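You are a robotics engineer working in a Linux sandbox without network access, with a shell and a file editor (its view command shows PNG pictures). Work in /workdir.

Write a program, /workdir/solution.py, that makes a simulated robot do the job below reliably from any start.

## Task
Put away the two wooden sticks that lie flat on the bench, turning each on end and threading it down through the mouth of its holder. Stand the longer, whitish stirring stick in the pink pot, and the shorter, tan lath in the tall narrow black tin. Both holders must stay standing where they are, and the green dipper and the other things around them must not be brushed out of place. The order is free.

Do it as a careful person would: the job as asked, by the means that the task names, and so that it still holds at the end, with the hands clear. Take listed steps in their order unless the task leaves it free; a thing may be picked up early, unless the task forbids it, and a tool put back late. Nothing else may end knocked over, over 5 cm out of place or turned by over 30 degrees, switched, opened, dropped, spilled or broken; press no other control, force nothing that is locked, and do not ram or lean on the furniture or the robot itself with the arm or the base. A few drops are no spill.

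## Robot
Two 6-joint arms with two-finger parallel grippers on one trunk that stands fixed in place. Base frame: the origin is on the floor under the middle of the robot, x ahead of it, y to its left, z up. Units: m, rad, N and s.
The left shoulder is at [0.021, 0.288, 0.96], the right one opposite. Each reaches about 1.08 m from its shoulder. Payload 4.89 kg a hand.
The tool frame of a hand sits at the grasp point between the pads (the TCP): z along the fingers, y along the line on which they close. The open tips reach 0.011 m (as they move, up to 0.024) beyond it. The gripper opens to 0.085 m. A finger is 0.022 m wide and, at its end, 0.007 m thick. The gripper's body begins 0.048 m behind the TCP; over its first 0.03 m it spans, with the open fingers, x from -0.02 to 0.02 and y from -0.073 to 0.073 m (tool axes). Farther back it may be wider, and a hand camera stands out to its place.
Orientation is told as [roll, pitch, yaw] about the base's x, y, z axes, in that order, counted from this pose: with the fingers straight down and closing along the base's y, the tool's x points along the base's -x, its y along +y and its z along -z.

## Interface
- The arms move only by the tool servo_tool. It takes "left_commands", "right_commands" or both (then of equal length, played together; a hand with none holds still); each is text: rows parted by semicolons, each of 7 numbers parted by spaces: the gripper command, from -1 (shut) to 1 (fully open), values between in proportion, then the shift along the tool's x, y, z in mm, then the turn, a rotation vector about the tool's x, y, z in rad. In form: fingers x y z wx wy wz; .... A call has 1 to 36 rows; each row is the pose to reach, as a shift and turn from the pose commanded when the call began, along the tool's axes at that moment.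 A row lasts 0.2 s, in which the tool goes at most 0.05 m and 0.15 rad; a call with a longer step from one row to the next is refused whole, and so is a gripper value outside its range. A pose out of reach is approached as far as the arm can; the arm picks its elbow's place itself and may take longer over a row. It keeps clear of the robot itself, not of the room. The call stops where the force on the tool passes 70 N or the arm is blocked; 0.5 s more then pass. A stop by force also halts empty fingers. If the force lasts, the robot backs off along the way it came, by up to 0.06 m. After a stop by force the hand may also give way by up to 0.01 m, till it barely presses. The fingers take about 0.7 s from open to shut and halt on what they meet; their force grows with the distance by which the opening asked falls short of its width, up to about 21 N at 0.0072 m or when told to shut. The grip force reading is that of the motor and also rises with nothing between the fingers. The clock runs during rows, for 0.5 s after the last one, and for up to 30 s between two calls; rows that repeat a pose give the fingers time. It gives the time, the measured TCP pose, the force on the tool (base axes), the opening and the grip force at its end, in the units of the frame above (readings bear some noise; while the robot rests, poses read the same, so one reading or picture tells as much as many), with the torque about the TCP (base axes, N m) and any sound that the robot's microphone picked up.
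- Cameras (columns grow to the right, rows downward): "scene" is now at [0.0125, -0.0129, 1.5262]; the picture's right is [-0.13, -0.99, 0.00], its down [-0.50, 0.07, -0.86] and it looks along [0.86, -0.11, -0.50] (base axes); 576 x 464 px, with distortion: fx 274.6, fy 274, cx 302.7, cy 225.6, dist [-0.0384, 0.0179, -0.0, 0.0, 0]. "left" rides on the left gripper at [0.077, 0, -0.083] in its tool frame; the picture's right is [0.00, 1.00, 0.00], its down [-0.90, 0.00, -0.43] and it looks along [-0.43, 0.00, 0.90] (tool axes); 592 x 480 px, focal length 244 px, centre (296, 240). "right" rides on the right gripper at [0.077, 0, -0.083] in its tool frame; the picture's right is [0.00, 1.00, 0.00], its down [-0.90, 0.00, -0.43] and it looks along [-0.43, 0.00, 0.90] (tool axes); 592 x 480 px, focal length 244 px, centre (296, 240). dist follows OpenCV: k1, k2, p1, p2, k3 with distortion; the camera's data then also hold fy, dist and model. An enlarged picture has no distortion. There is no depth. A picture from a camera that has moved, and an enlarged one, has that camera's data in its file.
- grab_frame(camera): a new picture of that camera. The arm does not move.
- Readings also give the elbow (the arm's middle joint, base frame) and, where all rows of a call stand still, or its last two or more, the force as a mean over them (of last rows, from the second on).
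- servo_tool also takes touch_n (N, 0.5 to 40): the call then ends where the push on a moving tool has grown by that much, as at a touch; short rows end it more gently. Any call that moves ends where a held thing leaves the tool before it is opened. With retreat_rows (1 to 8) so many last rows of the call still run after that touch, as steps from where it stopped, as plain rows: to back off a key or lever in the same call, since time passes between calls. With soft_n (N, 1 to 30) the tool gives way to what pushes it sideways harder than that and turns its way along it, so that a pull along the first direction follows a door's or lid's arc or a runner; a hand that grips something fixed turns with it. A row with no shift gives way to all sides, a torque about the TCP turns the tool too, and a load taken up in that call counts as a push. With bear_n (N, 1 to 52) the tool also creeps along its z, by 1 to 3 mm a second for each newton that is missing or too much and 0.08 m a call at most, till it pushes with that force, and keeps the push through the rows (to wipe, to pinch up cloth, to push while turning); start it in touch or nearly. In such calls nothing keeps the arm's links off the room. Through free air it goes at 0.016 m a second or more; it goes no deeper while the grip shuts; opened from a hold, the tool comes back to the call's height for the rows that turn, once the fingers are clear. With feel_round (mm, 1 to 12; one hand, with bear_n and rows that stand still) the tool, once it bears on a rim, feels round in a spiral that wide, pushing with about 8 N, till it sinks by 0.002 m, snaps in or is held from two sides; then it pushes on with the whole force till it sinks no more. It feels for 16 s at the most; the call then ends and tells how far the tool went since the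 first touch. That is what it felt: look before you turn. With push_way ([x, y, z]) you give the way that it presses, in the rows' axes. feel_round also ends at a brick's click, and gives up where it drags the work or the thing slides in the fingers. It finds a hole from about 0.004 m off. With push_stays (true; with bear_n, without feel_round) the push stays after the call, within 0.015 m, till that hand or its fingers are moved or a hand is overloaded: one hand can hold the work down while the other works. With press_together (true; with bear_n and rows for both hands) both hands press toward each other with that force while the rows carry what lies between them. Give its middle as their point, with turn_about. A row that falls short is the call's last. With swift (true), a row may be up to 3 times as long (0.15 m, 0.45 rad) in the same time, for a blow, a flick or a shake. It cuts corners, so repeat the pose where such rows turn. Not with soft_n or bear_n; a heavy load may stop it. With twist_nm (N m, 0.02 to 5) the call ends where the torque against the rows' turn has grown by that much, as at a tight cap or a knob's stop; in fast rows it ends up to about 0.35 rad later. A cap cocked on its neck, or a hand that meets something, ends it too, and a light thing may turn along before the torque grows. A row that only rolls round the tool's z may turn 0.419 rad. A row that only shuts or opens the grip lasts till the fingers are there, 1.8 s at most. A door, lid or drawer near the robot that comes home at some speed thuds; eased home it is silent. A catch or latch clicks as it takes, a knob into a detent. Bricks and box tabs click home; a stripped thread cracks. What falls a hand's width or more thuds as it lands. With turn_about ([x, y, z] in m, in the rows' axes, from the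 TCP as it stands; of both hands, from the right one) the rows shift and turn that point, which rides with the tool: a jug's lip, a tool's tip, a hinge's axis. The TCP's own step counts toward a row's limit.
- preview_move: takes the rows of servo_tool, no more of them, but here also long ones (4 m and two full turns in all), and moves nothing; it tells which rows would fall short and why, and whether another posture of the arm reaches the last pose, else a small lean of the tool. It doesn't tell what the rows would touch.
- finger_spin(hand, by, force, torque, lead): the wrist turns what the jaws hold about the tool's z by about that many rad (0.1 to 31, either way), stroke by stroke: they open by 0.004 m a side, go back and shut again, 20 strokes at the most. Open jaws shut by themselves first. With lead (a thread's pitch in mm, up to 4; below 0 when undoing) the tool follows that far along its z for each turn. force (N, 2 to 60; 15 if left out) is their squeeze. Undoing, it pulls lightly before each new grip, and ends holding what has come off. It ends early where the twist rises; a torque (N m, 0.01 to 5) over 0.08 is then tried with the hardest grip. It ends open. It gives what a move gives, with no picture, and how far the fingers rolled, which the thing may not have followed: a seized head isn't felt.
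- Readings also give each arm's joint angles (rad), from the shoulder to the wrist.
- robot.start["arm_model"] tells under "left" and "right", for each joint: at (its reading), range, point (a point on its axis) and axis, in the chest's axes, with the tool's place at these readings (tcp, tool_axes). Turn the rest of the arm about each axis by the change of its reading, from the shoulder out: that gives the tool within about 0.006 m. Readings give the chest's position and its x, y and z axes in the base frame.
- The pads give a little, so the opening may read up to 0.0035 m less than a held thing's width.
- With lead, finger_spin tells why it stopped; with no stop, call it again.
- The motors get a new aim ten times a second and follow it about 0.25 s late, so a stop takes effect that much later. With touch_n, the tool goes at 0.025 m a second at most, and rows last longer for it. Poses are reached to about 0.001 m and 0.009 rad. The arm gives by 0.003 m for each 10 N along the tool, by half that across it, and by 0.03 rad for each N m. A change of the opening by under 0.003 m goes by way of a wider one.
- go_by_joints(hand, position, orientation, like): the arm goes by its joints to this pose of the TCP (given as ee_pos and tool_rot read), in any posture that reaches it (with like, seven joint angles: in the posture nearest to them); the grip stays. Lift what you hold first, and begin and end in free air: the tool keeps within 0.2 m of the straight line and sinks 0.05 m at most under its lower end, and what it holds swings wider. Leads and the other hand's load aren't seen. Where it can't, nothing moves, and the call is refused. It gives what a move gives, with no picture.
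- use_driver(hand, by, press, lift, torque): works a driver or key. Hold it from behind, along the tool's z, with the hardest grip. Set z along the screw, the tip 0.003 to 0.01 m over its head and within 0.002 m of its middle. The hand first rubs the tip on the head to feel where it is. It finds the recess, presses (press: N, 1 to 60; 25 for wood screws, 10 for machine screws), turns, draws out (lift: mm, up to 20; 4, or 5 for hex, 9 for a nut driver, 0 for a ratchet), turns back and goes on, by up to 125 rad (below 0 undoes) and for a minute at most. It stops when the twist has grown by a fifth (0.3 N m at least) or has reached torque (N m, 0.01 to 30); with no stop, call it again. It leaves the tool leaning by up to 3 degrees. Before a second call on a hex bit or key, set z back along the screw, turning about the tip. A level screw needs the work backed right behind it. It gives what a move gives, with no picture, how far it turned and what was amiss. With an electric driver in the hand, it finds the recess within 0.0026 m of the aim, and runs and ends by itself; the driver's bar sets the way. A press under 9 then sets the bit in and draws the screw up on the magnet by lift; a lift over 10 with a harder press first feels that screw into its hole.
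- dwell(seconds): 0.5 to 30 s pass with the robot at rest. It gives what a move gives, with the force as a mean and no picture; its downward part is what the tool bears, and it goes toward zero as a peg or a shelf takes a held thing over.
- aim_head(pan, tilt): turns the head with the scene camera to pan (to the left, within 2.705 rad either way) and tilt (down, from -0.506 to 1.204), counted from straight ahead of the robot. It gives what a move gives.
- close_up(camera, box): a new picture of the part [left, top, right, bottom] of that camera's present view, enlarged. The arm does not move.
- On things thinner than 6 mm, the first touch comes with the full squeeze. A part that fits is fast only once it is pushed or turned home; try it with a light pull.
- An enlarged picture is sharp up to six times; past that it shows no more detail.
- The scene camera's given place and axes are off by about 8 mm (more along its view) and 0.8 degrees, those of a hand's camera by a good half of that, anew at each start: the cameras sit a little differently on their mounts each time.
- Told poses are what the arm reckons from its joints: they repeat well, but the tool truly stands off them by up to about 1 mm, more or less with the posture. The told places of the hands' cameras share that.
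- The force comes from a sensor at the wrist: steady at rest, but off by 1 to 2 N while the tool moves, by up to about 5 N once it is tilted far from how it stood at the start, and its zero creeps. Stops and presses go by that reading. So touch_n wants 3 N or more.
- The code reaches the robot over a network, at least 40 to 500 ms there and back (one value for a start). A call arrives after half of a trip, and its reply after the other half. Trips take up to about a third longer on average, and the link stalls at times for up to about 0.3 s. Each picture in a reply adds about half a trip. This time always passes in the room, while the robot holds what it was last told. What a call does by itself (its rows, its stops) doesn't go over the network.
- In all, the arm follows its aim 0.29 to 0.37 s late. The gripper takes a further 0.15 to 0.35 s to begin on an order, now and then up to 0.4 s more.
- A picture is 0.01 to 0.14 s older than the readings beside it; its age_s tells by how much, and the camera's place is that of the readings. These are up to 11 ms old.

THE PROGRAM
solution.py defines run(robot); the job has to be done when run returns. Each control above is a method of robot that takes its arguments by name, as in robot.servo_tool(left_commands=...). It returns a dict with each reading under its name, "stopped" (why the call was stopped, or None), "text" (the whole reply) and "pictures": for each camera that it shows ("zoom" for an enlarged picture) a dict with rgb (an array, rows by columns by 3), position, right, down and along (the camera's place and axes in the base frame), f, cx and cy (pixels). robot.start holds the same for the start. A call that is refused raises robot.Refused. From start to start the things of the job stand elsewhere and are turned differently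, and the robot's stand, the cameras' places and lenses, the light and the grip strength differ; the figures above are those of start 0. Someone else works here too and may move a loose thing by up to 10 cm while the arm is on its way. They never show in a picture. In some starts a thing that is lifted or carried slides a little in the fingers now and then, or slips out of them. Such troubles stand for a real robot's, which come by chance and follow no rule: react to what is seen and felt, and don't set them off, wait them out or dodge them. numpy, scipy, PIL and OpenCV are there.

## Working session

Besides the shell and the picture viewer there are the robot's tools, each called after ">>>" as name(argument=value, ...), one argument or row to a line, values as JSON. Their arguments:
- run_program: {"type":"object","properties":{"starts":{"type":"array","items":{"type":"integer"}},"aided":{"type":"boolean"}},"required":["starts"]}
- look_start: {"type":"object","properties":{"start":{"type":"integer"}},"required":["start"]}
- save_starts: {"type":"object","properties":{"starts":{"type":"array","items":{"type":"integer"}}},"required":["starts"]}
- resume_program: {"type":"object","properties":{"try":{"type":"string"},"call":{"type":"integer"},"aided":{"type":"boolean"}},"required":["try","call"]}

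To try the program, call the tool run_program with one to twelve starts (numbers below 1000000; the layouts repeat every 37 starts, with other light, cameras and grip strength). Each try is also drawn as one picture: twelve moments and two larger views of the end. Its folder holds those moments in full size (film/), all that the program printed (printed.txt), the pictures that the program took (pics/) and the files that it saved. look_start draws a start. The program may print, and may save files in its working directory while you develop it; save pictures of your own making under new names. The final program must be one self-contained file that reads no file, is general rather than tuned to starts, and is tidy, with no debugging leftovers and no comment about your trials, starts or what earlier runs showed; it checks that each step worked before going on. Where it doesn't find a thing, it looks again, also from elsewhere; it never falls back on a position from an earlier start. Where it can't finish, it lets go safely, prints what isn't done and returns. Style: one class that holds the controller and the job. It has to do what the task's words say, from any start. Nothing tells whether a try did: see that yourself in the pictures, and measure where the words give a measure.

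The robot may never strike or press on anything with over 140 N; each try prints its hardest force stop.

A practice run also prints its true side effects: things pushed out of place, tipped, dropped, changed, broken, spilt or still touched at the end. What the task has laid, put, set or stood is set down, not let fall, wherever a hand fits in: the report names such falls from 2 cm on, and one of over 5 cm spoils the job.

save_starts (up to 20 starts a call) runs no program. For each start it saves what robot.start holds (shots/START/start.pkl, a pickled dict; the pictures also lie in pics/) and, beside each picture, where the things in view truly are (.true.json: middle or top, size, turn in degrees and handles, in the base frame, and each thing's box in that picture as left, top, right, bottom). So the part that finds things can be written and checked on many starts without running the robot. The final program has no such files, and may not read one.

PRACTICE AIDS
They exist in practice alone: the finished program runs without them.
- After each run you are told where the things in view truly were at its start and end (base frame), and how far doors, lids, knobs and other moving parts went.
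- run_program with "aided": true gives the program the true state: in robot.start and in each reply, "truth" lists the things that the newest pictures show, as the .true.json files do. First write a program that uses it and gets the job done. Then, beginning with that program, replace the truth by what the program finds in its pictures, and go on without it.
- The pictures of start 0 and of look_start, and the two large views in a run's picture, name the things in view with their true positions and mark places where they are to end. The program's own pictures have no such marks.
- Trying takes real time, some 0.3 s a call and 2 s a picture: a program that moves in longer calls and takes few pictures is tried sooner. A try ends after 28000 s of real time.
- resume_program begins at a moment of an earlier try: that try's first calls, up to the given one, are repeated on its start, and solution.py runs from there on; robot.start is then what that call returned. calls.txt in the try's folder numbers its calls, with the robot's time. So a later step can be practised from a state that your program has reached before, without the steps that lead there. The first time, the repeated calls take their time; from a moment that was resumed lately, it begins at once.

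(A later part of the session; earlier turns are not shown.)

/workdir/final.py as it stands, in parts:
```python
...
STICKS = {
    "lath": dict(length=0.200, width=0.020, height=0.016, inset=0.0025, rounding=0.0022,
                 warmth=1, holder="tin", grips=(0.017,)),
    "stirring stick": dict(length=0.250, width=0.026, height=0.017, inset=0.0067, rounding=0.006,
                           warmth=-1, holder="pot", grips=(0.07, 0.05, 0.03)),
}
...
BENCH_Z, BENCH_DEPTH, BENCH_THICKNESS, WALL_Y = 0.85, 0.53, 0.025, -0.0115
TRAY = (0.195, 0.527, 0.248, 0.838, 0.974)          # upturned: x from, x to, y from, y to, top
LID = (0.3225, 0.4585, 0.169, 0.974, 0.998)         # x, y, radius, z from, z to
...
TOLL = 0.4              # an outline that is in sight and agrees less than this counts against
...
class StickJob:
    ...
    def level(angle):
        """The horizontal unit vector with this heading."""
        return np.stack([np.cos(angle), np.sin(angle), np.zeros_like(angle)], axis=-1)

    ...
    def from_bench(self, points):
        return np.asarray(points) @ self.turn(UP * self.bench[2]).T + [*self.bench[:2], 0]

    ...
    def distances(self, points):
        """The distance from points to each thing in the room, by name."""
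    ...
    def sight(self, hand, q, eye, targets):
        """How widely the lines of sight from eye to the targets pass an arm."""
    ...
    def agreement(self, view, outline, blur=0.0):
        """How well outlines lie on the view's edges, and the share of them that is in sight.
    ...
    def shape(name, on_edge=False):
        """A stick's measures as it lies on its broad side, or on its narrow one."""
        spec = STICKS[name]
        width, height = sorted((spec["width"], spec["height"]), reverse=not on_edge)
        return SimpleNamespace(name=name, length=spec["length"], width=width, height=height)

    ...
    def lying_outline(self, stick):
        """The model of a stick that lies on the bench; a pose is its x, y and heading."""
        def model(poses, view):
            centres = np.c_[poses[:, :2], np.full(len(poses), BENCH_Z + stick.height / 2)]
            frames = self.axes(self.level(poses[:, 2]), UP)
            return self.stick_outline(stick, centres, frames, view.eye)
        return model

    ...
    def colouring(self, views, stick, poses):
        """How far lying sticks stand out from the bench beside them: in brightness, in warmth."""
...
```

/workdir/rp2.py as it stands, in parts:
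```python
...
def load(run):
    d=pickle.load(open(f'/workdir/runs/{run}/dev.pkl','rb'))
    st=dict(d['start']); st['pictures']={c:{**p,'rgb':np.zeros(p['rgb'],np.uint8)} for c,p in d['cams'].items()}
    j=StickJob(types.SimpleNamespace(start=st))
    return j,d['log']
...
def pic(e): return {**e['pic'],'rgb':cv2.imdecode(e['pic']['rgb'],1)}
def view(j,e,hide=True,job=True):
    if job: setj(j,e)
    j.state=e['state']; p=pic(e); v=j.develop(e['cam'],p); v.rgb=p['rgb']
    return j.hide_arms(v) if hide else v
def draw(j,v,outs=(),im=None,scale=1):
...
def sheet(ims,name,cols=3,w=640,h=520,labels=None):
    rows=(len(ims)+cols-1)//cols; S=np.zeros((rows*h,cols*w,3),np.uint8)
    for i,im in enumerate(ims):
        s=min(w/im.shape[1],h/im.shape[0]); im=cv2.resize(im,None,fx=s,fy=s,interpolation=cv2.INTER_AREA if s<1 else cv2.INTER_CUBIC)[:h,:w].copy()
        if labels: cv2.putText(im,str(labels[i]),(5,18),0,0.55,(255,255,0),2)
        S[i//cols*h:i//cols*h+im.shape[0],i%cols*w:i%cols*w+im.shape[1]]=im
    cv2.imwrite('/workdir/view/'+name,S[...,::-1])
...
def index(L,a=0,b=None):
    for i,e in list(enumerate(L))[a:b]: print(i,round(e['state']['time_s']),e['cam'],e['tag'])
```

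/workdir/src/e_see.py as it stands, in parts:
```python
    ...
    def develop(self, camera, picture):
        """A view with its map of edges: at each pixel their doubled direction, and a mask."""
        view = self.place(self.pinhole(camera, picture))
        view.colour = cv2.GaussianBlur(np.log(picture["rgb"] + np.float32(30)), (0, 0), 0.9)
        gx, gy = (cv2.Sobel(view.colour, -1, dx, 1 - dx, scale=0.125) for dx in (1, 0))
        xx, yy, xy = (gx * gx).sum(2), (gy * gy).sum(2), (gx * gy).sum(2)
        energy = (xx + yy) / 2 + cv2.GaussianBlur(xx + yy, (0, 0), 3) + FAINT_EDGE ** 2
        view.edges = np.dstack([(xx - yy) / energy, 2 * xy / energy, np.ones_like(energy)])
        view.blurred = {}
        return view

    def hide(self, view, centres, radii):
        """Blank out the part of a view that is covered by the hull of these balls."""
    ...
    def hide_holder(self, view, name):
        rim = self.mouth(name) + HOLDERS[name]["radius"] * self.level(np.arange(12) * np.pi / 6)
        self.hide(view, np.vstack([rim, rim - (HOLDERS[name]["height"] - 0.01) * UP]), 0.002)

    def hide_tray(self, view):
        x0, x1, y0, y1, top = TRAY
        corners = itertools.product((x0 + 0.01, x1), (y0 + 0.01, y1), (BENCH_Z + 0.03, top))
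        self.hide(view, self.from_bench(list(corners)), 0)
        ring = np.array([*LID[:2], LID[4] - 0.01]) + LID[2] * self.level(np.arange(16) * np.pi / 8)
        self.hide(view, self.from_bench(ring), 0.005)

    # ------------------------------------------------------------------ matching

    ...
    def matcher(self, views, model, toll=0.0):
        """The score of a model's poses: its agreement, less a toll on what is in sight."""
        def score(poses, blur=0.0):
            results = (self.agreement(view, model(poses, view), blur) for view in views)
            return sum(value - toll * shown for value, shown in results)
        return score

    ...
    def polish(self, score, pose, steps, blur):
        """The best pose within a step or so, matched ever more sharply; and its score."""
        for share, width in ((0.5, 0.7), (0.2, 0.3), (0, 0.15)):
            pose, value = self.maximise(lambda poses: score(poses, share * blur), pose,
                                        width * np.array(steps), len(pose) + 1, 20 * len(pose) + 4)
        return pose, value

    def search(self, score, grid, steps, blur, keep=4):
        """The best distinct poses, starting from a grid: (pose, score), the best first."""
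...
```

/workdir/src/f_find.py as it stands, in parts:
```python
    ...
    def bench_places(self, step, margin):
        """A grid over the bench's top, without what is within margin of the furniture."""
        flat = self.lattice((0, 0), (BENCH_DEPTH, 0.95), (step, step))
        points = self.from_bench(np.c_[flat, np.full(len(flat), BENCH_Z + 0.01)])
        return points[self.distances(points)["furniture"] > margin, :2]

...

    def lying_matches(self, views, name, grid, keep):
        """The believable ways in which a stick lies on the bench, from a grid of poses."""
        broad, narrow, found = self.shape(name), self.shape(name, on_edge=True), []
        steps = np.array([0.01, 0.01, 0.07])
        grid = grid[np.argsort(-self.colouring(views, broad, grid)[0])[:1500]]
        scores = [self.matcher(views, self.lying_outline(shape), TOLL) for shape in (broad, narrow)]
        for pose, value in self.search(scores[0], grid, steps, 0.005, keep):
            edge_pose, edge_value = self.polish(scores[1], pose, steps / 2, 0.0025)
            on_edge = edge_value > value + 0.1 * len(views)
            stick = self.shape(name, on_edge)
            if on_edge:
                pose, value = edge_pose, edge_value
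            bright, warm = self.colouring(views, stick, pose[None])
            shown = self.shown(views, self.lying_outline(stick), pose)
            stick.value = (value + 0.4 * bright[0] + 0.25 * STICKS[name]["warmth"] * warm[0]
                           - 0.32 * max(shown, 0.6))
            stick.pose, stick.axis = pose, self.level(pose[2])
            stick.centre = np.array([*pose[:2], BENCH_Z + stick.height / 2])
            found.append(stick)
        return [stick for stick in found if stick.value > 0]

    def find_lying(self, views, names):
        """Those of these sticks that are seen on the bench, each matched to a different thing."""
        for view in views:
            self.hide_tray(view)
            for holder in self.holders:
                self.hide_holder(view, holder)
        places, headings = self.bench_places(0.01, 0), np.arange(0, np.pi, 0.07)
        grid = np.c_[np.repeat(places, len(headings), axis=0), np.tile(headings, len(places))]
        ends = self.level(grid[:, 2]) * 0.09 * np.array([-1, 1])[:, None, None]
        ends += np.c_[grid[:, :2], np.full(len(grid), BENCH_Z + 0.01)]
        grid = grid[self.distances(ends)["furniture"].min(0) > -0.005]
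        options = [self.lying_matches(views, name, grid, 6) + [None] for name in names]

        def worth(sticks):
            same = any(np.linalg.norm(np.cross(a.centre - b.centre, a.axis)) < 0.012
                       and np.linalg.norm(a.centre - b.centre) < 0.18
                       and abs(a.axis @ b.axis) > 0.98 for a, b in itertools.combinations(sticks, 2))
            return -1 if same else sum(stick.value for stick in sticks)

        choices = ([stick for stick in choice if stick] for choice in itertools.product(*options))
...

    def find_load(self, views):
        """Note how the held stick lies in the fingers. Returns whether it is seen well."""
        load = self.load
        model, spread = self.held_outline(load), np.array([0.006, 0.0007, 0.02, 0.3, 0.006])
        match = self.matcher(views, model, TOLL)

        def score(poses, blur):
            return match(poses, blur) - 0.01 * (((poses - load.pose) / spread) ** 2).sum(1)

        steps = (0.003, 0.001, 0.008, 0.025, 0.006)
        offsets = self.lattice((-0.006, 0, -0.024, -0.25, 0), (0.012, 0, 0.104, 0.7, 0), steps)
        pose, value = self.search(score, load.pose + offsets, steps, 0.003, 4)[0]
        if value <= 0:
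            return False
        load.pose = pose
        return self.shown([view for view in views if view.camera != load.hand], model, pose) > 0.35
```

```bash
cd /workdir && cat > t23.py <<'EOF'
from rp2 import *
j,L=load('014_start1493')
ims=[];lab=[]
for i in (8,9,10,17,18,19,20,21,22):
    v=view(j,L[i]); outs=[]
    for n,p in (('lath',[0.843,-0.478,np.radians(169)]),('stirring stick',[0.704,-0.18,np.radians(-98)])):
        o=j.lying_outline(j.shape(n))(np.array([p]),v); outs.append(o); print(i,n,j.agreement(v,o),j.colouring([v],j.shape(n),np.array([p])))
    ims.append(draw(j,v,[])); lab.append(i)
sheet(ims,'a.png',labels=lab)
EOF
python3 t23.py
```

```text
8 lath (array([0.6115]), array([1.])) (array([0.99], dtype=float32), array([1.], dtype=float32))
8 stirring stick (array([0.2506]), array([1.])) (array([0.4978], dtype=float32), array([0.], dtype=float32))
9 lath (array([0.7594]), array([1.])) (array([0.9794], dtype=float32), array([0.8077], dtype=float32))
9 stirring stick (array([0.1871]), array([1.])) (array([0.0416], dtype=float32), array([0.], dtype=float32))
10 lath (array([0.5296]), array([1.])) (array([0.9741], dtype=float32), array([1.], dtype=float32))
10 stirring stick (array([0.6108]), array([1.])) (array([0.9454], dtype=float32), array([0.], dtype=float32))
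17 lath (array([0.5062]), array([0.7825])) (array([0.1906], dtype=float32), array([0.7143], dtype=float32))
17 stirring stick (array([0.4023]), array([1.])) (array([0.9243], dtype=float32), array([0.], dtype=float32))
18 lath (array([0.3463]), array([0.5])) (array([0.3527], dtype=float32), array([0.4286], dtype=float32))
18 stirring stick (array([0.]), array([0.])) (array([0.], dtype=float32), array([0.], dtype=float32))
19 lath (array([0.4209]), array([1.])) (array([-0.1442], dtype=float32), array([0.9961], dtype=float32))
19 stirring stick (array([0.5778]), array([1.])) (array([0.9275], dtype=float32), array([0.], dtype=float32))
20 lath (array([0.3036]), array([0.3462])) (array([0.1416], dtype=float32), array([0.1429], dtype=float32))
20 stirring stick (array([0.4117]), array([1.])) (array([0.9386], dtype=float32), array([0.], dtype=float32))
21 lath (array([0.2989]), array([0.5562])) (array([-0.2733], dtype=float32), array([0.1429], dtype=float32))
21 stirring stick (array([0.]), array([0.])) (array([0.], dtype=float32), array([0.], dtype=float32))
22 lath (array([0.4621]), array([0.8654])) (array([-0.277], dtype=float32), array([0.5714], dtype=float32))
22 stirring stick (array([0.5817]), array([1.])) (array([0.9375], dtype=float32), array([0.], dtype=float32))
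```

View /workdir/view/a.png

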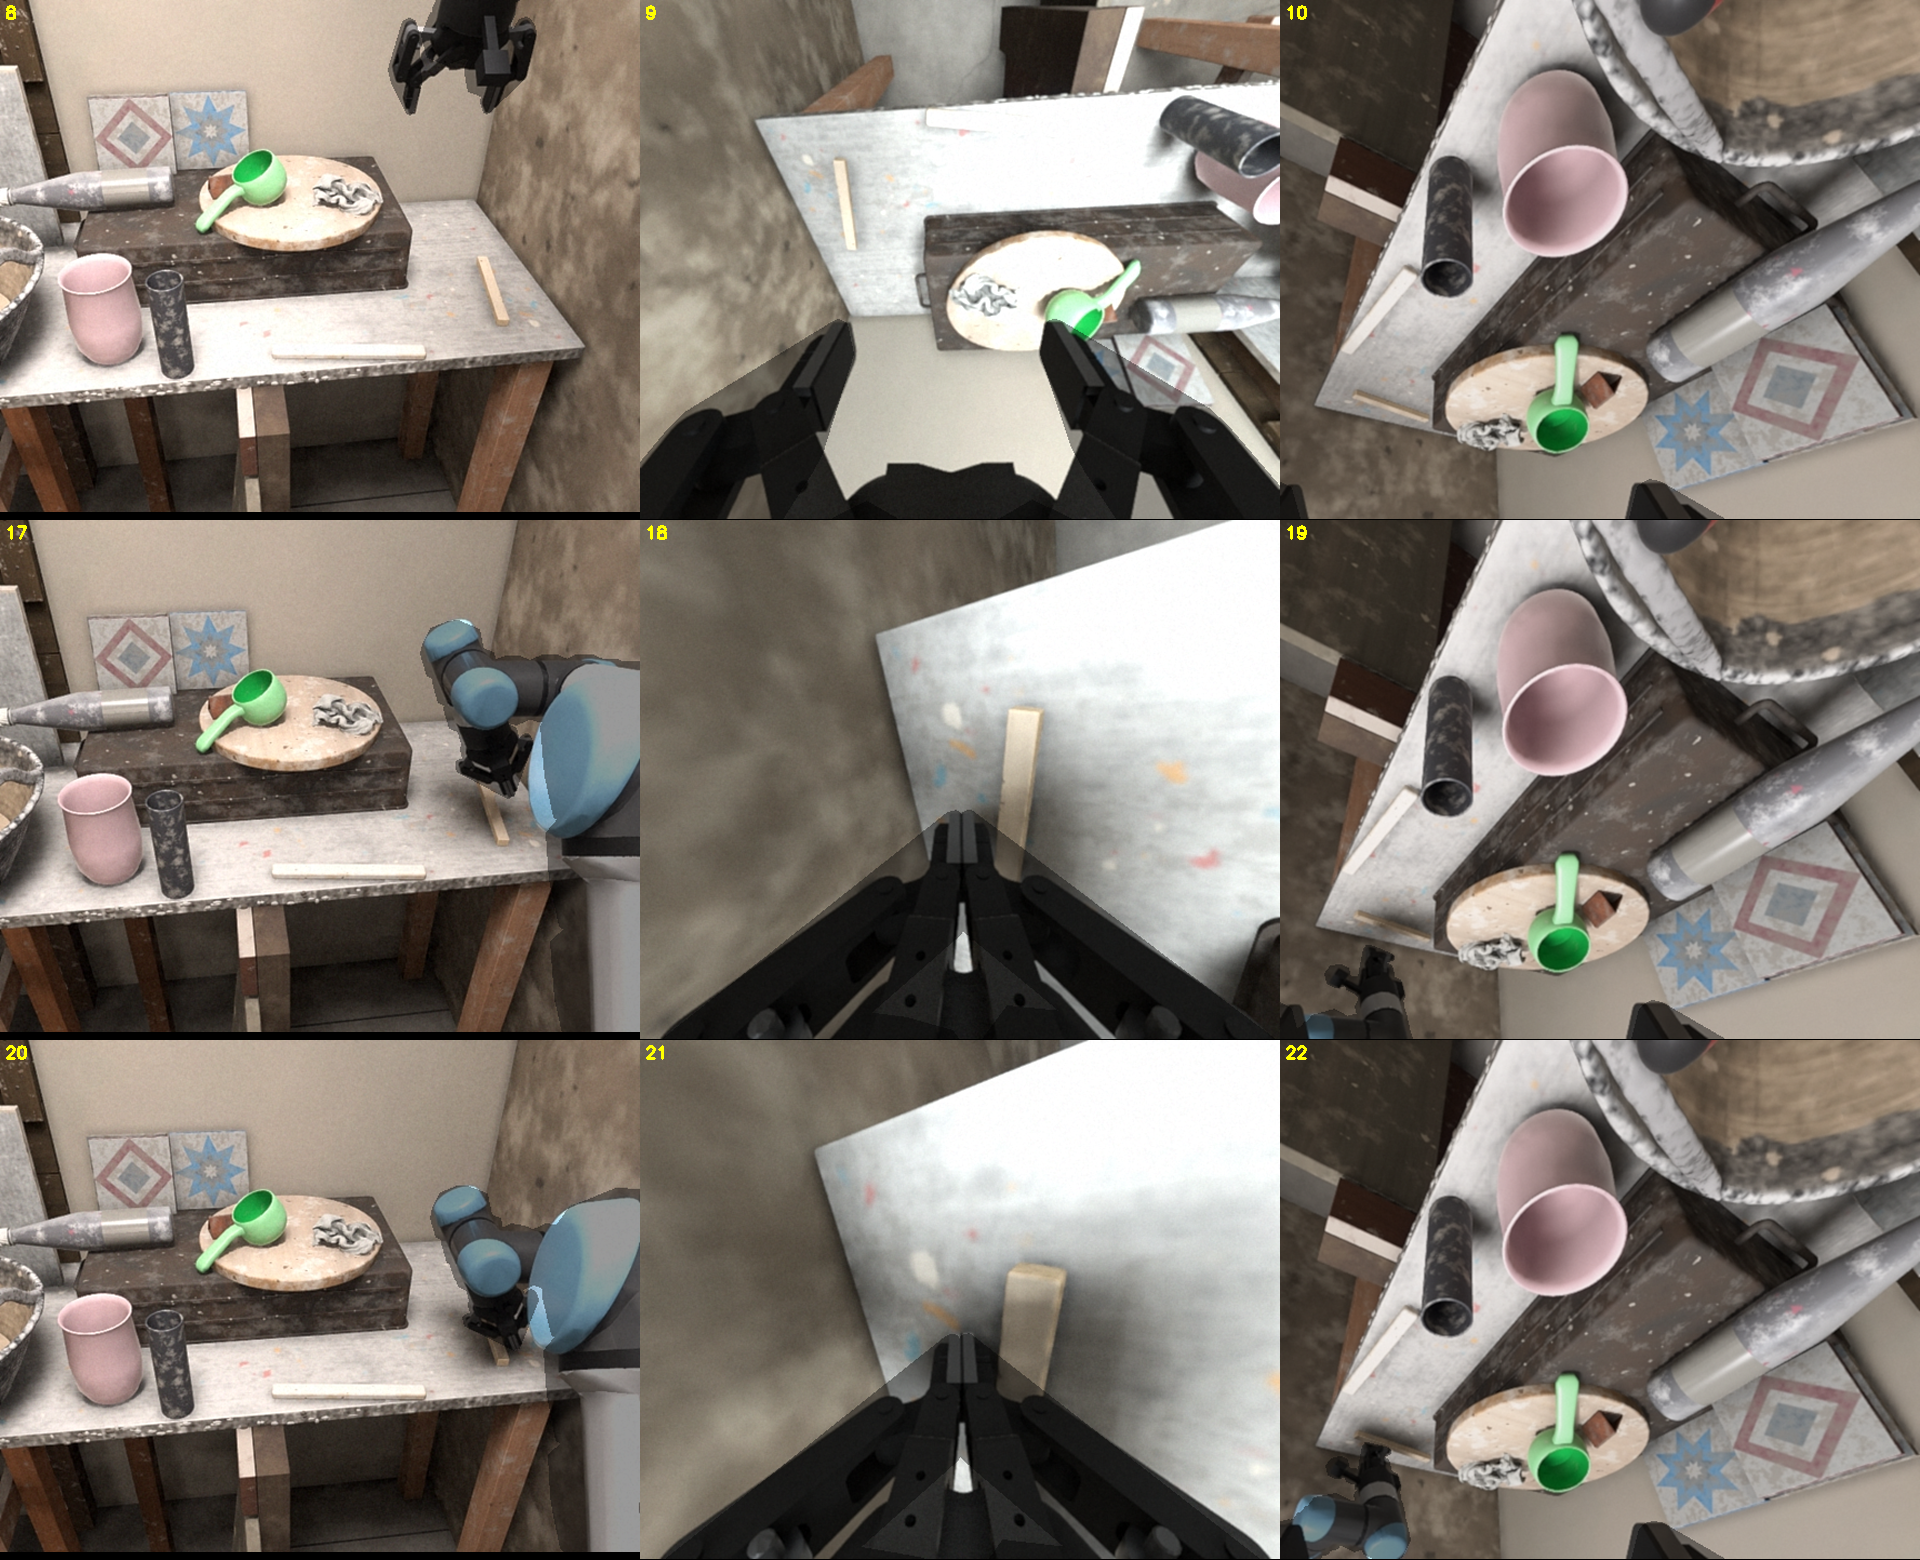

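```bash
cd /workdir && cat > t28.py <<'EOF'
from rp2 import *
j,L=load('014_start1493')
for i,(x,y) in ((9,(0.65,0.3)),(8,(0.4,0.7)),(18,(0.8,0.2))):
    im=pic(L[i])['rgb']; h,w=im.shape[:2]; r=im[int(y*h)-8:int(y*h)+8,int(x*w)-8:int(x*w)+8].reshape(-1,3)
    print(i,im.shape,r.mean(0),r.std(0),r.min(0),r.max(0))
for r in sorted(glob.glob('runs/01[124]*')):
    j,L=load(r[5:]); o=''
    for i in (8,9,10):
        g=cv2.blur(pic(L[i])['rgb'].astype(np.float32),(5,5))
        o+=f' | {np.percentile(g.reshape(-1,3),99.5,axis=0).round()} {(g.min(2)>245).mean():.3f}'
    print(r[5:],o)
EOF
python3 t28.py; grep -v "q holder\|q standi" runs/014_start1108/notes.txt | sed -n 10,24p
```

```text
9 (480, 592, 3) [254.2773 254.2734 254.1367] [1.0295 1.0622 1.1895] [251 250 250] [255 255 255]
8 (461, 576, 3) [253.6992 253.7031 252.6445] [1.6006 1.6291 2.1925] [249 248 247] [255 255 255]
18 (480, 592, 3) [254.3633 254.332  254.3594] [1.099  1.0694 1.0438] [250 250 249] [255 255 255]
011_start1036  | [252. 242. 238.] 0.000 | [222. 229. 232.] 0.000 | [252. 248. 247.] 0.005
011_start1046  | [254. 254. 249.] 0.007 | [237. 243. 230.] 0.000 | [255. 254. 254.] 0.024
012_start1099  | [255. 254. 254.] 0.017 | [205. 192. 185.] 0.000 | [255. 246. 241.] 0.003
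012_start1100  | [240. 214. 209.] 0.000 | [237. 228. 212.] 0.000 | [246. 224. 217.] 0.000
012_start1101  | [238. 241. 231.] 0.000 | [224. 223. 211.] 0.000 | [255. 255. 254.] 0.043
012_start1102  | [254. 254. 254.] 0.017 | [233. 237. 231.] 0.000 | [254. 254. 255.] 0.034
012_start1103  | [221. 218. 197.] 0.000 | [232. 218. 194.] 0.000 | [222. 211. 190.] 0.000
012_start1104  | [240. 237. 230.] 0.000 | [249. 254. 255.] 0.021 | [226. 230. 226.] 0.000
012_start1105  | [255. 255. 254.] 0.040 | [225. 219. 215.] 0.000 | [255. 255. 255.] 0.060
012_start1106  | [228. 214. 198.] 0.000 | [216. 215. 211.] 0.000 | [252. 250. 242.] 0.003
012_start1107  | [254. 249. 228.] 0.001 | [254. 244. 221.] 0.000 | [226. 218. 205.] 0.000
012_start1108  | [248. 244. 240.] 0.001 | [233. 233. 231.] 0.000 | [255. 255. 255.] 0.056
012_start1109  | [241. 229. 214.] 0.000 | [250. 241. 224.] 0.000 | [194. 197. 195.] 0.000
012_start1119  | [255. 255. 255.] 0.039 | [236. 239. 232.] 0.000 | [254. 253. 249.] 0.007
014_start1102  | [254. 254. 254.] 0.017 | [233. 237. 231.] 0.000 | [254. 254. 255.] 0.034
014_start1108  | [248. 244. 240.] 0.001 | [233. 233. 231.] 0.000 | [255. 255. 255.] 0.056
014_start1119  | [255. 255. 255.] 0.042 | [230. 237. 227.] 0.000 | [253. 253. 251.] 0.010
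014_start1480  | [247. 237. 217.] 0.000 | [240. 236. 228.] 0.000 | [238. 240. 229.] 0.000
014_start1481  | [253. 245. 239.] 0.002 | [217. 210. 199.] 0.000 | [186. 189. 186.] 0.000
014_start1482  | [255. 248. 232.] 0.001 | [254. 247. 235.] 0.001 | [254. 247. 236.] 0.001
014_start1483  | [245. 250. 244.] 0.003 | [244. 232. 217.] 0.000 | [255. 255. 253.] 0.019
014_start1488  | [252. 244. 227.] 0.000 | [253. 243. 232.] 0.000 | [241. 241. 230.] 0.000
014_start1490  | [252. 237. 230.] 0.001 | [196. 187. 184.] 0.000 | [242. 253. 255.] 0.003
014_start1493  | [255. 254. 253.] 0.026 | [255. 255. 255.] 0.108 | [234. 229. 225.] 0.000
014_start1494  | [204. 193. 182.] 0.000 | [207. 202. 194.] 0.000 | [225. 214. 201.] 0.000
014_start1505  | [255. 251. 232.] 0.001 | [236. 227. 197.] 0.000 | [255. 253. 239.] 0.003
97   stop right stopped in row 8 (right hand): the force on the to [ 0.701 -0.017  1.039] [0.8, 0.9, 3.2]
97 LOWER True [-0.001 -0.001  0.002]
103 SURVEY
109   lying [('stir', array([ 0.835, -0.175,  1.549]), 1.04, 0.026)]
109 DRAG stirring stick right [-0.05   0.001  0.   ] [0.003 1.571 0.8   0.   ] [ 0.785 -0.174  0.858]
129   lying [('stir', array([ 0.842, -0.241,  1.545]), 0.51, 0.026)]
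129 SETBACK the stirring stick has been moved
129 SURVEY
138   lying [('stir', array([ 0.842, -0.241,  1.547]), 1.15, 0.026)]
138 DRAG stirring stick right [-0.003 -0.13  -0.   ] [0.009 3.142 0.2   0.8  ] [ 0.839 -0.37   0.858]
155   lying [('stir', array([ 0.842, -0.244,  1.544]), 0.32, 0.026)]
163   lying [('stir', array([ 0.846, -0.246,  1.483]), 0.24, 0.026)]
173 SURVEY
179   lying [('stir', array([ 0.839, -0.366,  1.569]), 1.3, 0.017)]
179 PICK stirring stick right [0.015 0.    0.05  0.    0.   ] 0.03
```

```bash
cd /workdir && python3 - <<'EOF'
p='src/e_see.py'; s=open(p).read()
old='''        """A view with its map of edges: at each pixel their doubled direction, and a mask."""
'''
new='''        """A view with its map of edges: at each pixel their doubled direction, and a mask.

        What is washed out by glare counts as out of sight.
        """
'''
assert old in s; s=s.replace(old,new)
old='''        view.edges = np.dstack([(xx - yy) / energy, 2 * xy / energy, np.ones_like(energy)])
'''
new='''        legible = cv2.erode(cv2.blur(picture["rgb"], (3, 3)).min(2), np.ones((3, 3))) < 250
        view.edges = np.dstack([(xx - yy) / energy, 2 * xy / energy, legible])
'''
assert old in s; s=s.replace(old,new)
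open(p,'w').write(s)

p='src/f_find.py'; s=open(p).read()
a=s.index('    def lying_matches'); b=s.index('    def find_load')
s=s[:a]+'''    def lying_matches(self, views, name, grid, keep):
        """The best ways in which a stick may lie, from a grid of poses.

        Those with a value over zero can be believed.
        """
        broad, narrow, found = self.shape(name), self.shape(name, on_edge=True), []
        steps = np.array([0.01, 0.01, 0.07])
        grid = grid[np.argsort(-self.colouring(views, broad, grid)[0])[:1500]]
        scores = [self.matcher(views, self.lying_outline(shape), TOLL) for shape in (broad, narrow)]
        for pose, value in self.search(scores[0], grid, steps, 0.005, keep):
            edge_pose, edge_value = self.polish(scores[1], pose, steps / 2, 0.0025)
            on_edge = edge_value > value + 0.1 * len(views)
            stick = self.shape(name, on_edge)
            if on_edge:
                pose, value = edge_pose, edge_value
            bright, warm = self.colouring(views, stick, pose[None])
            shown = self.shown(views, self.lying_outline(stick), pose)
            stick.value = (value + 0.4 * bright[0] + 0.25 * STICKS[name]["warmth"] * warm[0]
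                           - 0.32 * max(shown, 0.6))
            stick.pose, stick.axis = pose, self.level(pose[2])
            stick.centre = np.array([*pose[:2], BENCH_Z + stick.height / 2])
            found.append(stick)
        return found

    def lying_poses(self):
        """A grid of the poses in which a stick can lie on the bench."""
        places, headings = self.bench_places(0.01, 0), np.arange(0, np.pi, 0.07)
        grid = np.c_[np.repeat(places, len(headings), axis=0), np.tile(headings, len(places))]
        ends = self.level(grid[:, 2]) * 0.09 * np.array([-1, 1])[:, None, None]
        ends += np.c_[grid[:, :2], np.full(len(grid), BENCH_Z + 0.01)]
        return grid[self.distances(ends)["furniture"].min(0) > -0.005]

    def find_lying(self, views, names):
        """Those of these sticks that are seen on the bench, each matched to a different thing."""
        def coincide(a, b):
            apart = a.centre - b.centre
            return (np.linalg.norm(np.cross(apart, a.axis)) < 0.012 and np.linalg.norm(apart) < 0.18
                    and abs(a.axis @ b.axis) > 0.98)

        def worth(sticks):
            twice = any(coincide(*pair) for pair in itertools.combinations(sticks, 2))
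            return -1 if twice else sum(stick.value for stick in sticks)

        self.hide_fixtures(views)
        options = [self.lying_matches(views, name, self.lying_poses(), 6) + [None] for name in names]
        choices = ([stick for stick in choice if stick] for choice in itertools.product(*options))
        return {stick.name: stick for stick in max(choices, key=worth)}

    def signs_of_move(self, views, stick):
        """By how much a stick matches better somewhere near by than where it was found."""
        self.hide_fixtures(views)
        for view, other in itertools.product(views, self.lying.values()):
            if other is not stick:
                ends = other.centre + np.outer((-0.5, 0.5), other.axis) * other.length
                self.hide(view, ends, other.width * 0.7)
        grid = self.lying_poses()
        grid = grid[np.linalg.norm(grid[:, :2] - stick.pose[:2], axis=1) < 0.12]
        matches = (self.lying_matches(views, stick.name, stick.pose[None], 1)
                   + self.lying_matches(views, stick.name, grid, 4))
        self.dbg=matches
        here, there = [matches[0].value], [-1]
        for match in matches:
            moved = (np.linalg.norm(match.centre - stick.centre) > 0.012
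                     or abs(match.axis @ stick.axis) < 0.995)
            (there if moved else here).append(match.value)
        return max(there) - max(here)

'''+s[b:]
open(p,'w').write(s)
p='src/e_see.py'; s=open(p).read()
a=s.index('    def hide_tray'); b=s.index('    # ------------------------------------------------------------------ matching')
s=s[:a]+'''    def hide_fixtures(self, views):
        """Blank out the tray, its lid and the holders."""
        x0, x1, y0, y1, top = TRAY
        corners = list(itertools.product((x0 + 0.01, x1), (y0 + 0.01, y1), (BENCH_Z + 0.03, top)))
        ring = np.array([*LID[:2], LID[4] - 0.01]) + LID[2] * self.level(np.arange(16) * np.pi / 8)
        for view in views:
            self.hide(view, self.from_bench(corners), 0)
            self.hide(view, self.from_bench(ring), 0.005)
            for holder in self.holders:
                self.hide_holder(view, holder)

'''+s[b:]
open(p,'w').write(s)
EOF
cat > t29.py <<'EOF'
from rp2 import *
runs=sorted(r[5:] for r in glob.glob('runs/01[124]*'))[int(sys.argv[1])::2]
for r in runs:
    j,L=load(r); n=0
    notes=open(f'runs/{r}/notes.txt').read().split('\n')
    for i,e in enumerate(L):
        if e['cam']=='scene' and 'confirm' in e['tag'] and n<14:
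            n+=1; t=round(e['state']['time_s'])
            name=[l for l in notes if ('PICK' in l or 'DRAG' in l) and int(l.split()[0])<=t][-1].split()[2]
            name='lath' if name=='lath' else 'stirring stick'
            alarm=any('moved' in l and abs(int(l.split()[0])-t)<=1 for l in notes)
            vs=[view(j,L[k]) for k in (i,i+1,i+2)]; st=j.lying[name]
            nxt=[x for x in L[i:] if 'confirm' in x['tag'] and x['job']['lying'].get(name) is not None and np.abs(x['job']['lying'][name].pose-st.pose).max()>0]
            d=np.linalg.norm(nxt[0]['job']['lying'][name].centre-st.centre) if nxt else -1
            v=j.signs_of_move(vs,st); b=max(j.dbg,key=lambda m:m.value)
            print(f"{v:.2f} {r} t{t} {e['tag'].split()[0]} {name[:4]} alarm={alarm} next{d*1000:.0f} here {j.dbg[0].value:.2f} best {b.value:.2f} d{np.linalg.norm(b.centre-st.centre)*1000:.0f}",flush=True)
EOF
export OMP_NUM_THREADS=1 OPENBLAS_NUM_THREADS=1; time (python3 t29.py 0 > a.txt & python3 t29.py 1 > b.txt; wait); cat a.txt b.txt | wc -l; cat a.txt b.txt | sort -n -r | head -45; echo; grep -h "alarm=True" a.txt b.txt | sort -n | head -12
```

```text
214
2.27 014_start1481 t46 drag lath alarm=True next95 here -1.34 best 0.92 d96
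2.20 012_start1099 t53 pick_up lath alarm=True next97 here -1.45 best 0.75 d94
1.06 012_start1104 t41 pick_up lath alarm=True next82 here 0.12 best 1.18 d82
0.89 014_start1119 t61 drag lath alarm=True next81 here -0.21 best 0.68 d79
0.75 014_start1108 t129 drag stir alarm=True next66 here -0.25 best 0.51 d67
0.67 014_start1505 t44 pick_up lath alarm=True next75 here -0.65 best 0.02 d73
0.57 014_start1490 t53 drag lath alarm=True next97 here -0.28 best 0.29 d92
0.47 012_start1103 t49 pick_up lath alarm=True next73 here 0.28 best 0.75 d72
0.38 012_start1108 t152 pick_up lath alarm=True next67 here -0.26 best 0.13 d64
0.19 014_start1480 t44 drag lath alarm=False next88 here -0.22 best -0.02 d82
0.11 012_start1108 t102 pick_up lath alarm=False next20 here -0.08 best 0.03 d48
0.11 012_start1106 t45 pick_up lath alarm=True next67 here 0.85 best 0.96 d68
0.10 012_start1101 t73 pick_up lath alarm=False next-1000 here -0.29 best -0.19 d128
0.09 014_start1102 t81 pick_up lath alarm=False next3 here 0.06 best 0.17 d15
0.07 012_start1101 t39 drag lath alarm=False next29 here -0.13 best -0.06 d105
0.04 014_start1119 t234 pick_up stir alarm=False next-1000 here 0.81 best 0.85 d45
0.04 014_start1102 t123 pick_up lath alarm=False next2 here 0.15 best 0.27 d24
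0.04 012_start1107 t48 pick_up lath alarm=False next68 here -0.46 best -0.41 d109
0.01 012_start1108 t191 drag stir alarm=False next5 here 0.16 best 0.19 d46
0.00 014_start1102 t175 pick_up lath alarm=False next58 here 0.17 best 0.17 d13
-0.03 012_start1108 t54 pick_up lath alarm=False next7 here 0.08 best 0.09 d1
-0.04 012_start1119 t404 pick_up stir alarm=False next1 here 0.67 best 0.67 d1
-0.05 012_start1108 t229 drag stir alarm=False next6 here 0.33 best 0.33 d2
-0.06 014_start1488 t154 drag stir alarm=False next73 here 0.24 best 0.24 d4
-0.07 014_start1483 t48 drag lath alarm=False next74 here 0.16 best 0.16 d2
-0.07 014_start1108 t57 pick_up lath alarm=False next-1000 here -0.22 best -0.22 d3
-0.08 014_start1493 t424 pick_up lath alarm=True next7 here -0.44 best -0.44 d4
-0.08 012_start1119 t342 pick_up stir alarm=False next1 here 0.77 best 0.77 d0
-0.08 012_start1105 t75 drag lath alarm=False next19 here 0.63 best 0.63 d2
-0.09 014_start1493 t289 drag lath alarm=True next4 here -0.17 best -0.17 d3
-0.10 014_start1490 t179 pick_up lath alarm=False next-1000 here 0.06 best 0.06 d2
-0.11 014_start1488 t160 drag stir alarm=False next73 here -0.19 best -0.15 d5
-0.12 014_start1108 t163 drag stir alarm=False next126 here 0.25 best 0.25 d7
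-0.12 012_start1119 t173 pick_up stir alarm=False next1 here 0.82 best 0.82 d1
-0.13 014_start1493 t354 drag lath alarm=False next51 here -0.16 best -0.15 d3
-0.13 012_start1106 t75 drag lath alarm=False next19 here 0.67 best 0.67 d2
-0.14 014_start1493 t88 drag lath alarm=True next2 here -0.17 best -0.17 d1
-0.14 014_start1490 t127 pick_up lath alarm=False next12 here 0.07 best 0.07 d3
-0.15 012_start1108 t259 drag stir alarm=False next107 here 0.20 best 0.20 d2
-0.15 012_start1101 t32 drag lath alarm=False next29 here -0.02 best -0.02 d3
-0.15 011_start1036 t39 pick_up lath alarm=False next-1000 here 0.69 best 0.69 d3
-0.16 014_start1505 t78 drag lath alarm=False next14 here 0.13 best 0.15 d2
-0.16 014_start1494 t59 drag lath alarm=False next97 here 0.46 best 0.46 d1
-0.16 014_start1493 t416 pick_up lath alarm=False next7 here 0.41 best 0.41 d2
-0.16 012_start1108 t93 pick_up lath alarm=False next20 here 0.28 best 0.28 d2

-0.31 014_start1493 t124 drag lath alarm=True next2 here -0.12 best -0.12 d3
-0.28 014_start1493 t191 drag lath alarm=True next2 here -0.15 best -0.15 d2
-0.22 014_start1493 t225 drag lath alarm=True next4 here -0.10 best -0.07 d2
-0.14 014_start1493 t88 drag lath alarm=True next2 here -0.17 best -0.17 d1
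-0.09 014_start1493 t289 drag lath alarm=True next4 here -0.17 best -0.17 d3
-0.08 014_start1493 t424 pick_up lath alarm=True next7 here -0.44 best -0.44 d4
0.11 012_start1106 t45 pick_up lath alarm=True next67 here 0.85 best 0.96 d68
0.38 012_start1108 t152 pick_up lath alarm=True next67 here -0.26 best 0.13 d64
0.47 012_start1103 t49 pick_up lath alarm=True next73 here 0.28 best 0.75 d72
0.57 014_start1490 t53 drag lath alarm=True next97 here -0.28 best 0.29 d92
0.67 014_start1505 t44 pick_up lath alarm=True next75 here -0.65 best 0.02 d73
0.75 014_start1108 t129 drag stir alarm=True next66 here -0.25 best 0.51 d67
real	1m31.363s
user	2m54.914s
sys	0m1.339s
```

```bash
cd /workdir && ls && wc -l src/*.py && cat build.sh && cat dev.py
```

```text
__pycache__
a.txt
b.txt
build.sh
calib.pkl
cat.py
common.py
dev.py
errors.pkl
exp.py
final.py
fing.py
fitpads.py
fitpot.py
fitroom.py
fitstick.py
lib0.py
mont.py
ortho.py
out0.pkl
out1.pkl
pics
rp.py
rp2.py
runs
scan.py
shots
showlog.py
sl.py
solution.py
src
src_old
start0
t1.py
t10.py
t11.py
t2.py
t20.py
t21.py
t22.py
t23.py
t24.py
t25.py
t26.py
t27.py
t28.py
t29.py
t3.py
t4.py
t5.py
t5r.py
t6.py
t7.py
t8.py
t9.py
t_kin.py
t_mc.py
t_plan.py
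tab.py
view
  115 src/a_head.py
  244 src/b_geom.py
  251 src/c_plan.py
   97 src/d_move.py
  313 src/e_see.py
  171 src/f_find.py
  239 src/g_job.py
 1430 total
cd /workdir; cat src/[a-g]*.py > final.py
if [ "$1" = final ]; then cp final.py solution.py; else cat final.py dev.py > solution.py; fi
python3 -m py_compile solution.py; awk 'length>100{print FILENAME": "FNR}' final.py


# ---- practice wrapper
import time, traceback, pickle
np.set_printoptions(precision=3, suppress=True, linewidth=200)
class Dev(StickJob):
    def say(self, *a):
        self.notes.append(f"{self.state['time_s']:.0f} " + " ".join(str(x) for x in a))
    def develop(self, camera, picture):
        v = super().develop(camera, picture)
        self.log.append(dict(cam=camera, tag=' '.join(f.name for f in traceback.extract_stack()[-6:-2]), pic={**picture, 'rgb': cv2.imencode('.png', picture['rgb'])[1]},
            state={k: v for k, v in self.state.items() if k not in ('pictures', 'text', 'truth')},
            job=pickle.loads(pickle.dumps({k: getattr(self, k) for k in ('errors', 'bench', 'holders', 'lying', 'standing', 'load')}))))
        return v
    def quality(self, views, model, pose):
        q = super().quality(views, model, pose); self.say('  q', model.__qualname__.split('.')[1][:6], round(q, 2), pose if len(pose) < 4 else ''); return q
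    def find_lying(self, views, names):
        f = super().find_lying(views, names); self.say('  lying', [(n[:4], s.pose, round(float(s.value), 2), s.width) for n, s in f.items()]); return f
    def find_load(self, views):
        ok = super().find_load(views); m = self.held_outline(self.load)
        self.say('  load', ok, self.load.pose, 'q', np.array([self.agreement(v, m(self.load.pose[None], v)) for v in views])[..., 0].T.round(2).tolist(), 'w', self.opening(self.load.hand)); return ok
    def servo(self, hand, shifts, turns, **o):
        s = super().servo(hand, shifts, turns, **o)
        if s: self.say('  stop', hand, s[:50], self.pose(hand)[0], self.state[hand + '_force'])
        return s
    def park(self, viewpoint=0):
        if viewpoint: self.say('ELSEWHERE', viewpoint)
        return super().park(viewpoint)
    def plan_viewpoint(self, hand, target, eye):
        if self.load is not None: self.say('IDLE MOVES')
        return super().plan_viewpoint(hand, target, eye)
    def pick_up(self, g, s): self.say('PICK', s.name, g.hand, g.load.pose, round(g.value, 3)); return super().pick_up(g, s)
    def drag(self, g, s): self.say('DRAG', s.name, g.hand, g.pull, np.array(getattr(g, 'way', 0)), getattr(g, 'outcome', s).centre); return super().drag(g, s)
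    def lower(self, p):
        r = super().lower(p); self.say('LOWER', r, (self.pose(self.load.hand)[0] - p.low)); return r
    def survey(self): self.say('SURVEY'); return super().survey()


def run(robot):
    j = Dev(robot); j.notes = []; j.log = []
    class S(Exception):
        def __init__(self, m): super().__init__(m); j.say('SETBACK', m)
    j.Setback = S
    try:
        j.run()
    finally:
        open('notes.txt', 'w').write('\n'.join(j.notes) + f'\ncpu {time.process_time():.0f}\n')
        pickle.dump(dict(log=j.log, start={k: v for k, v in robot.start.items() if k != 'pictures'}, cams={c: {**p, 'rgb': p['rgb'].shape} for c, p in robot.start['pictures'].items()}), open('dev.pkl', 'wb'))
```

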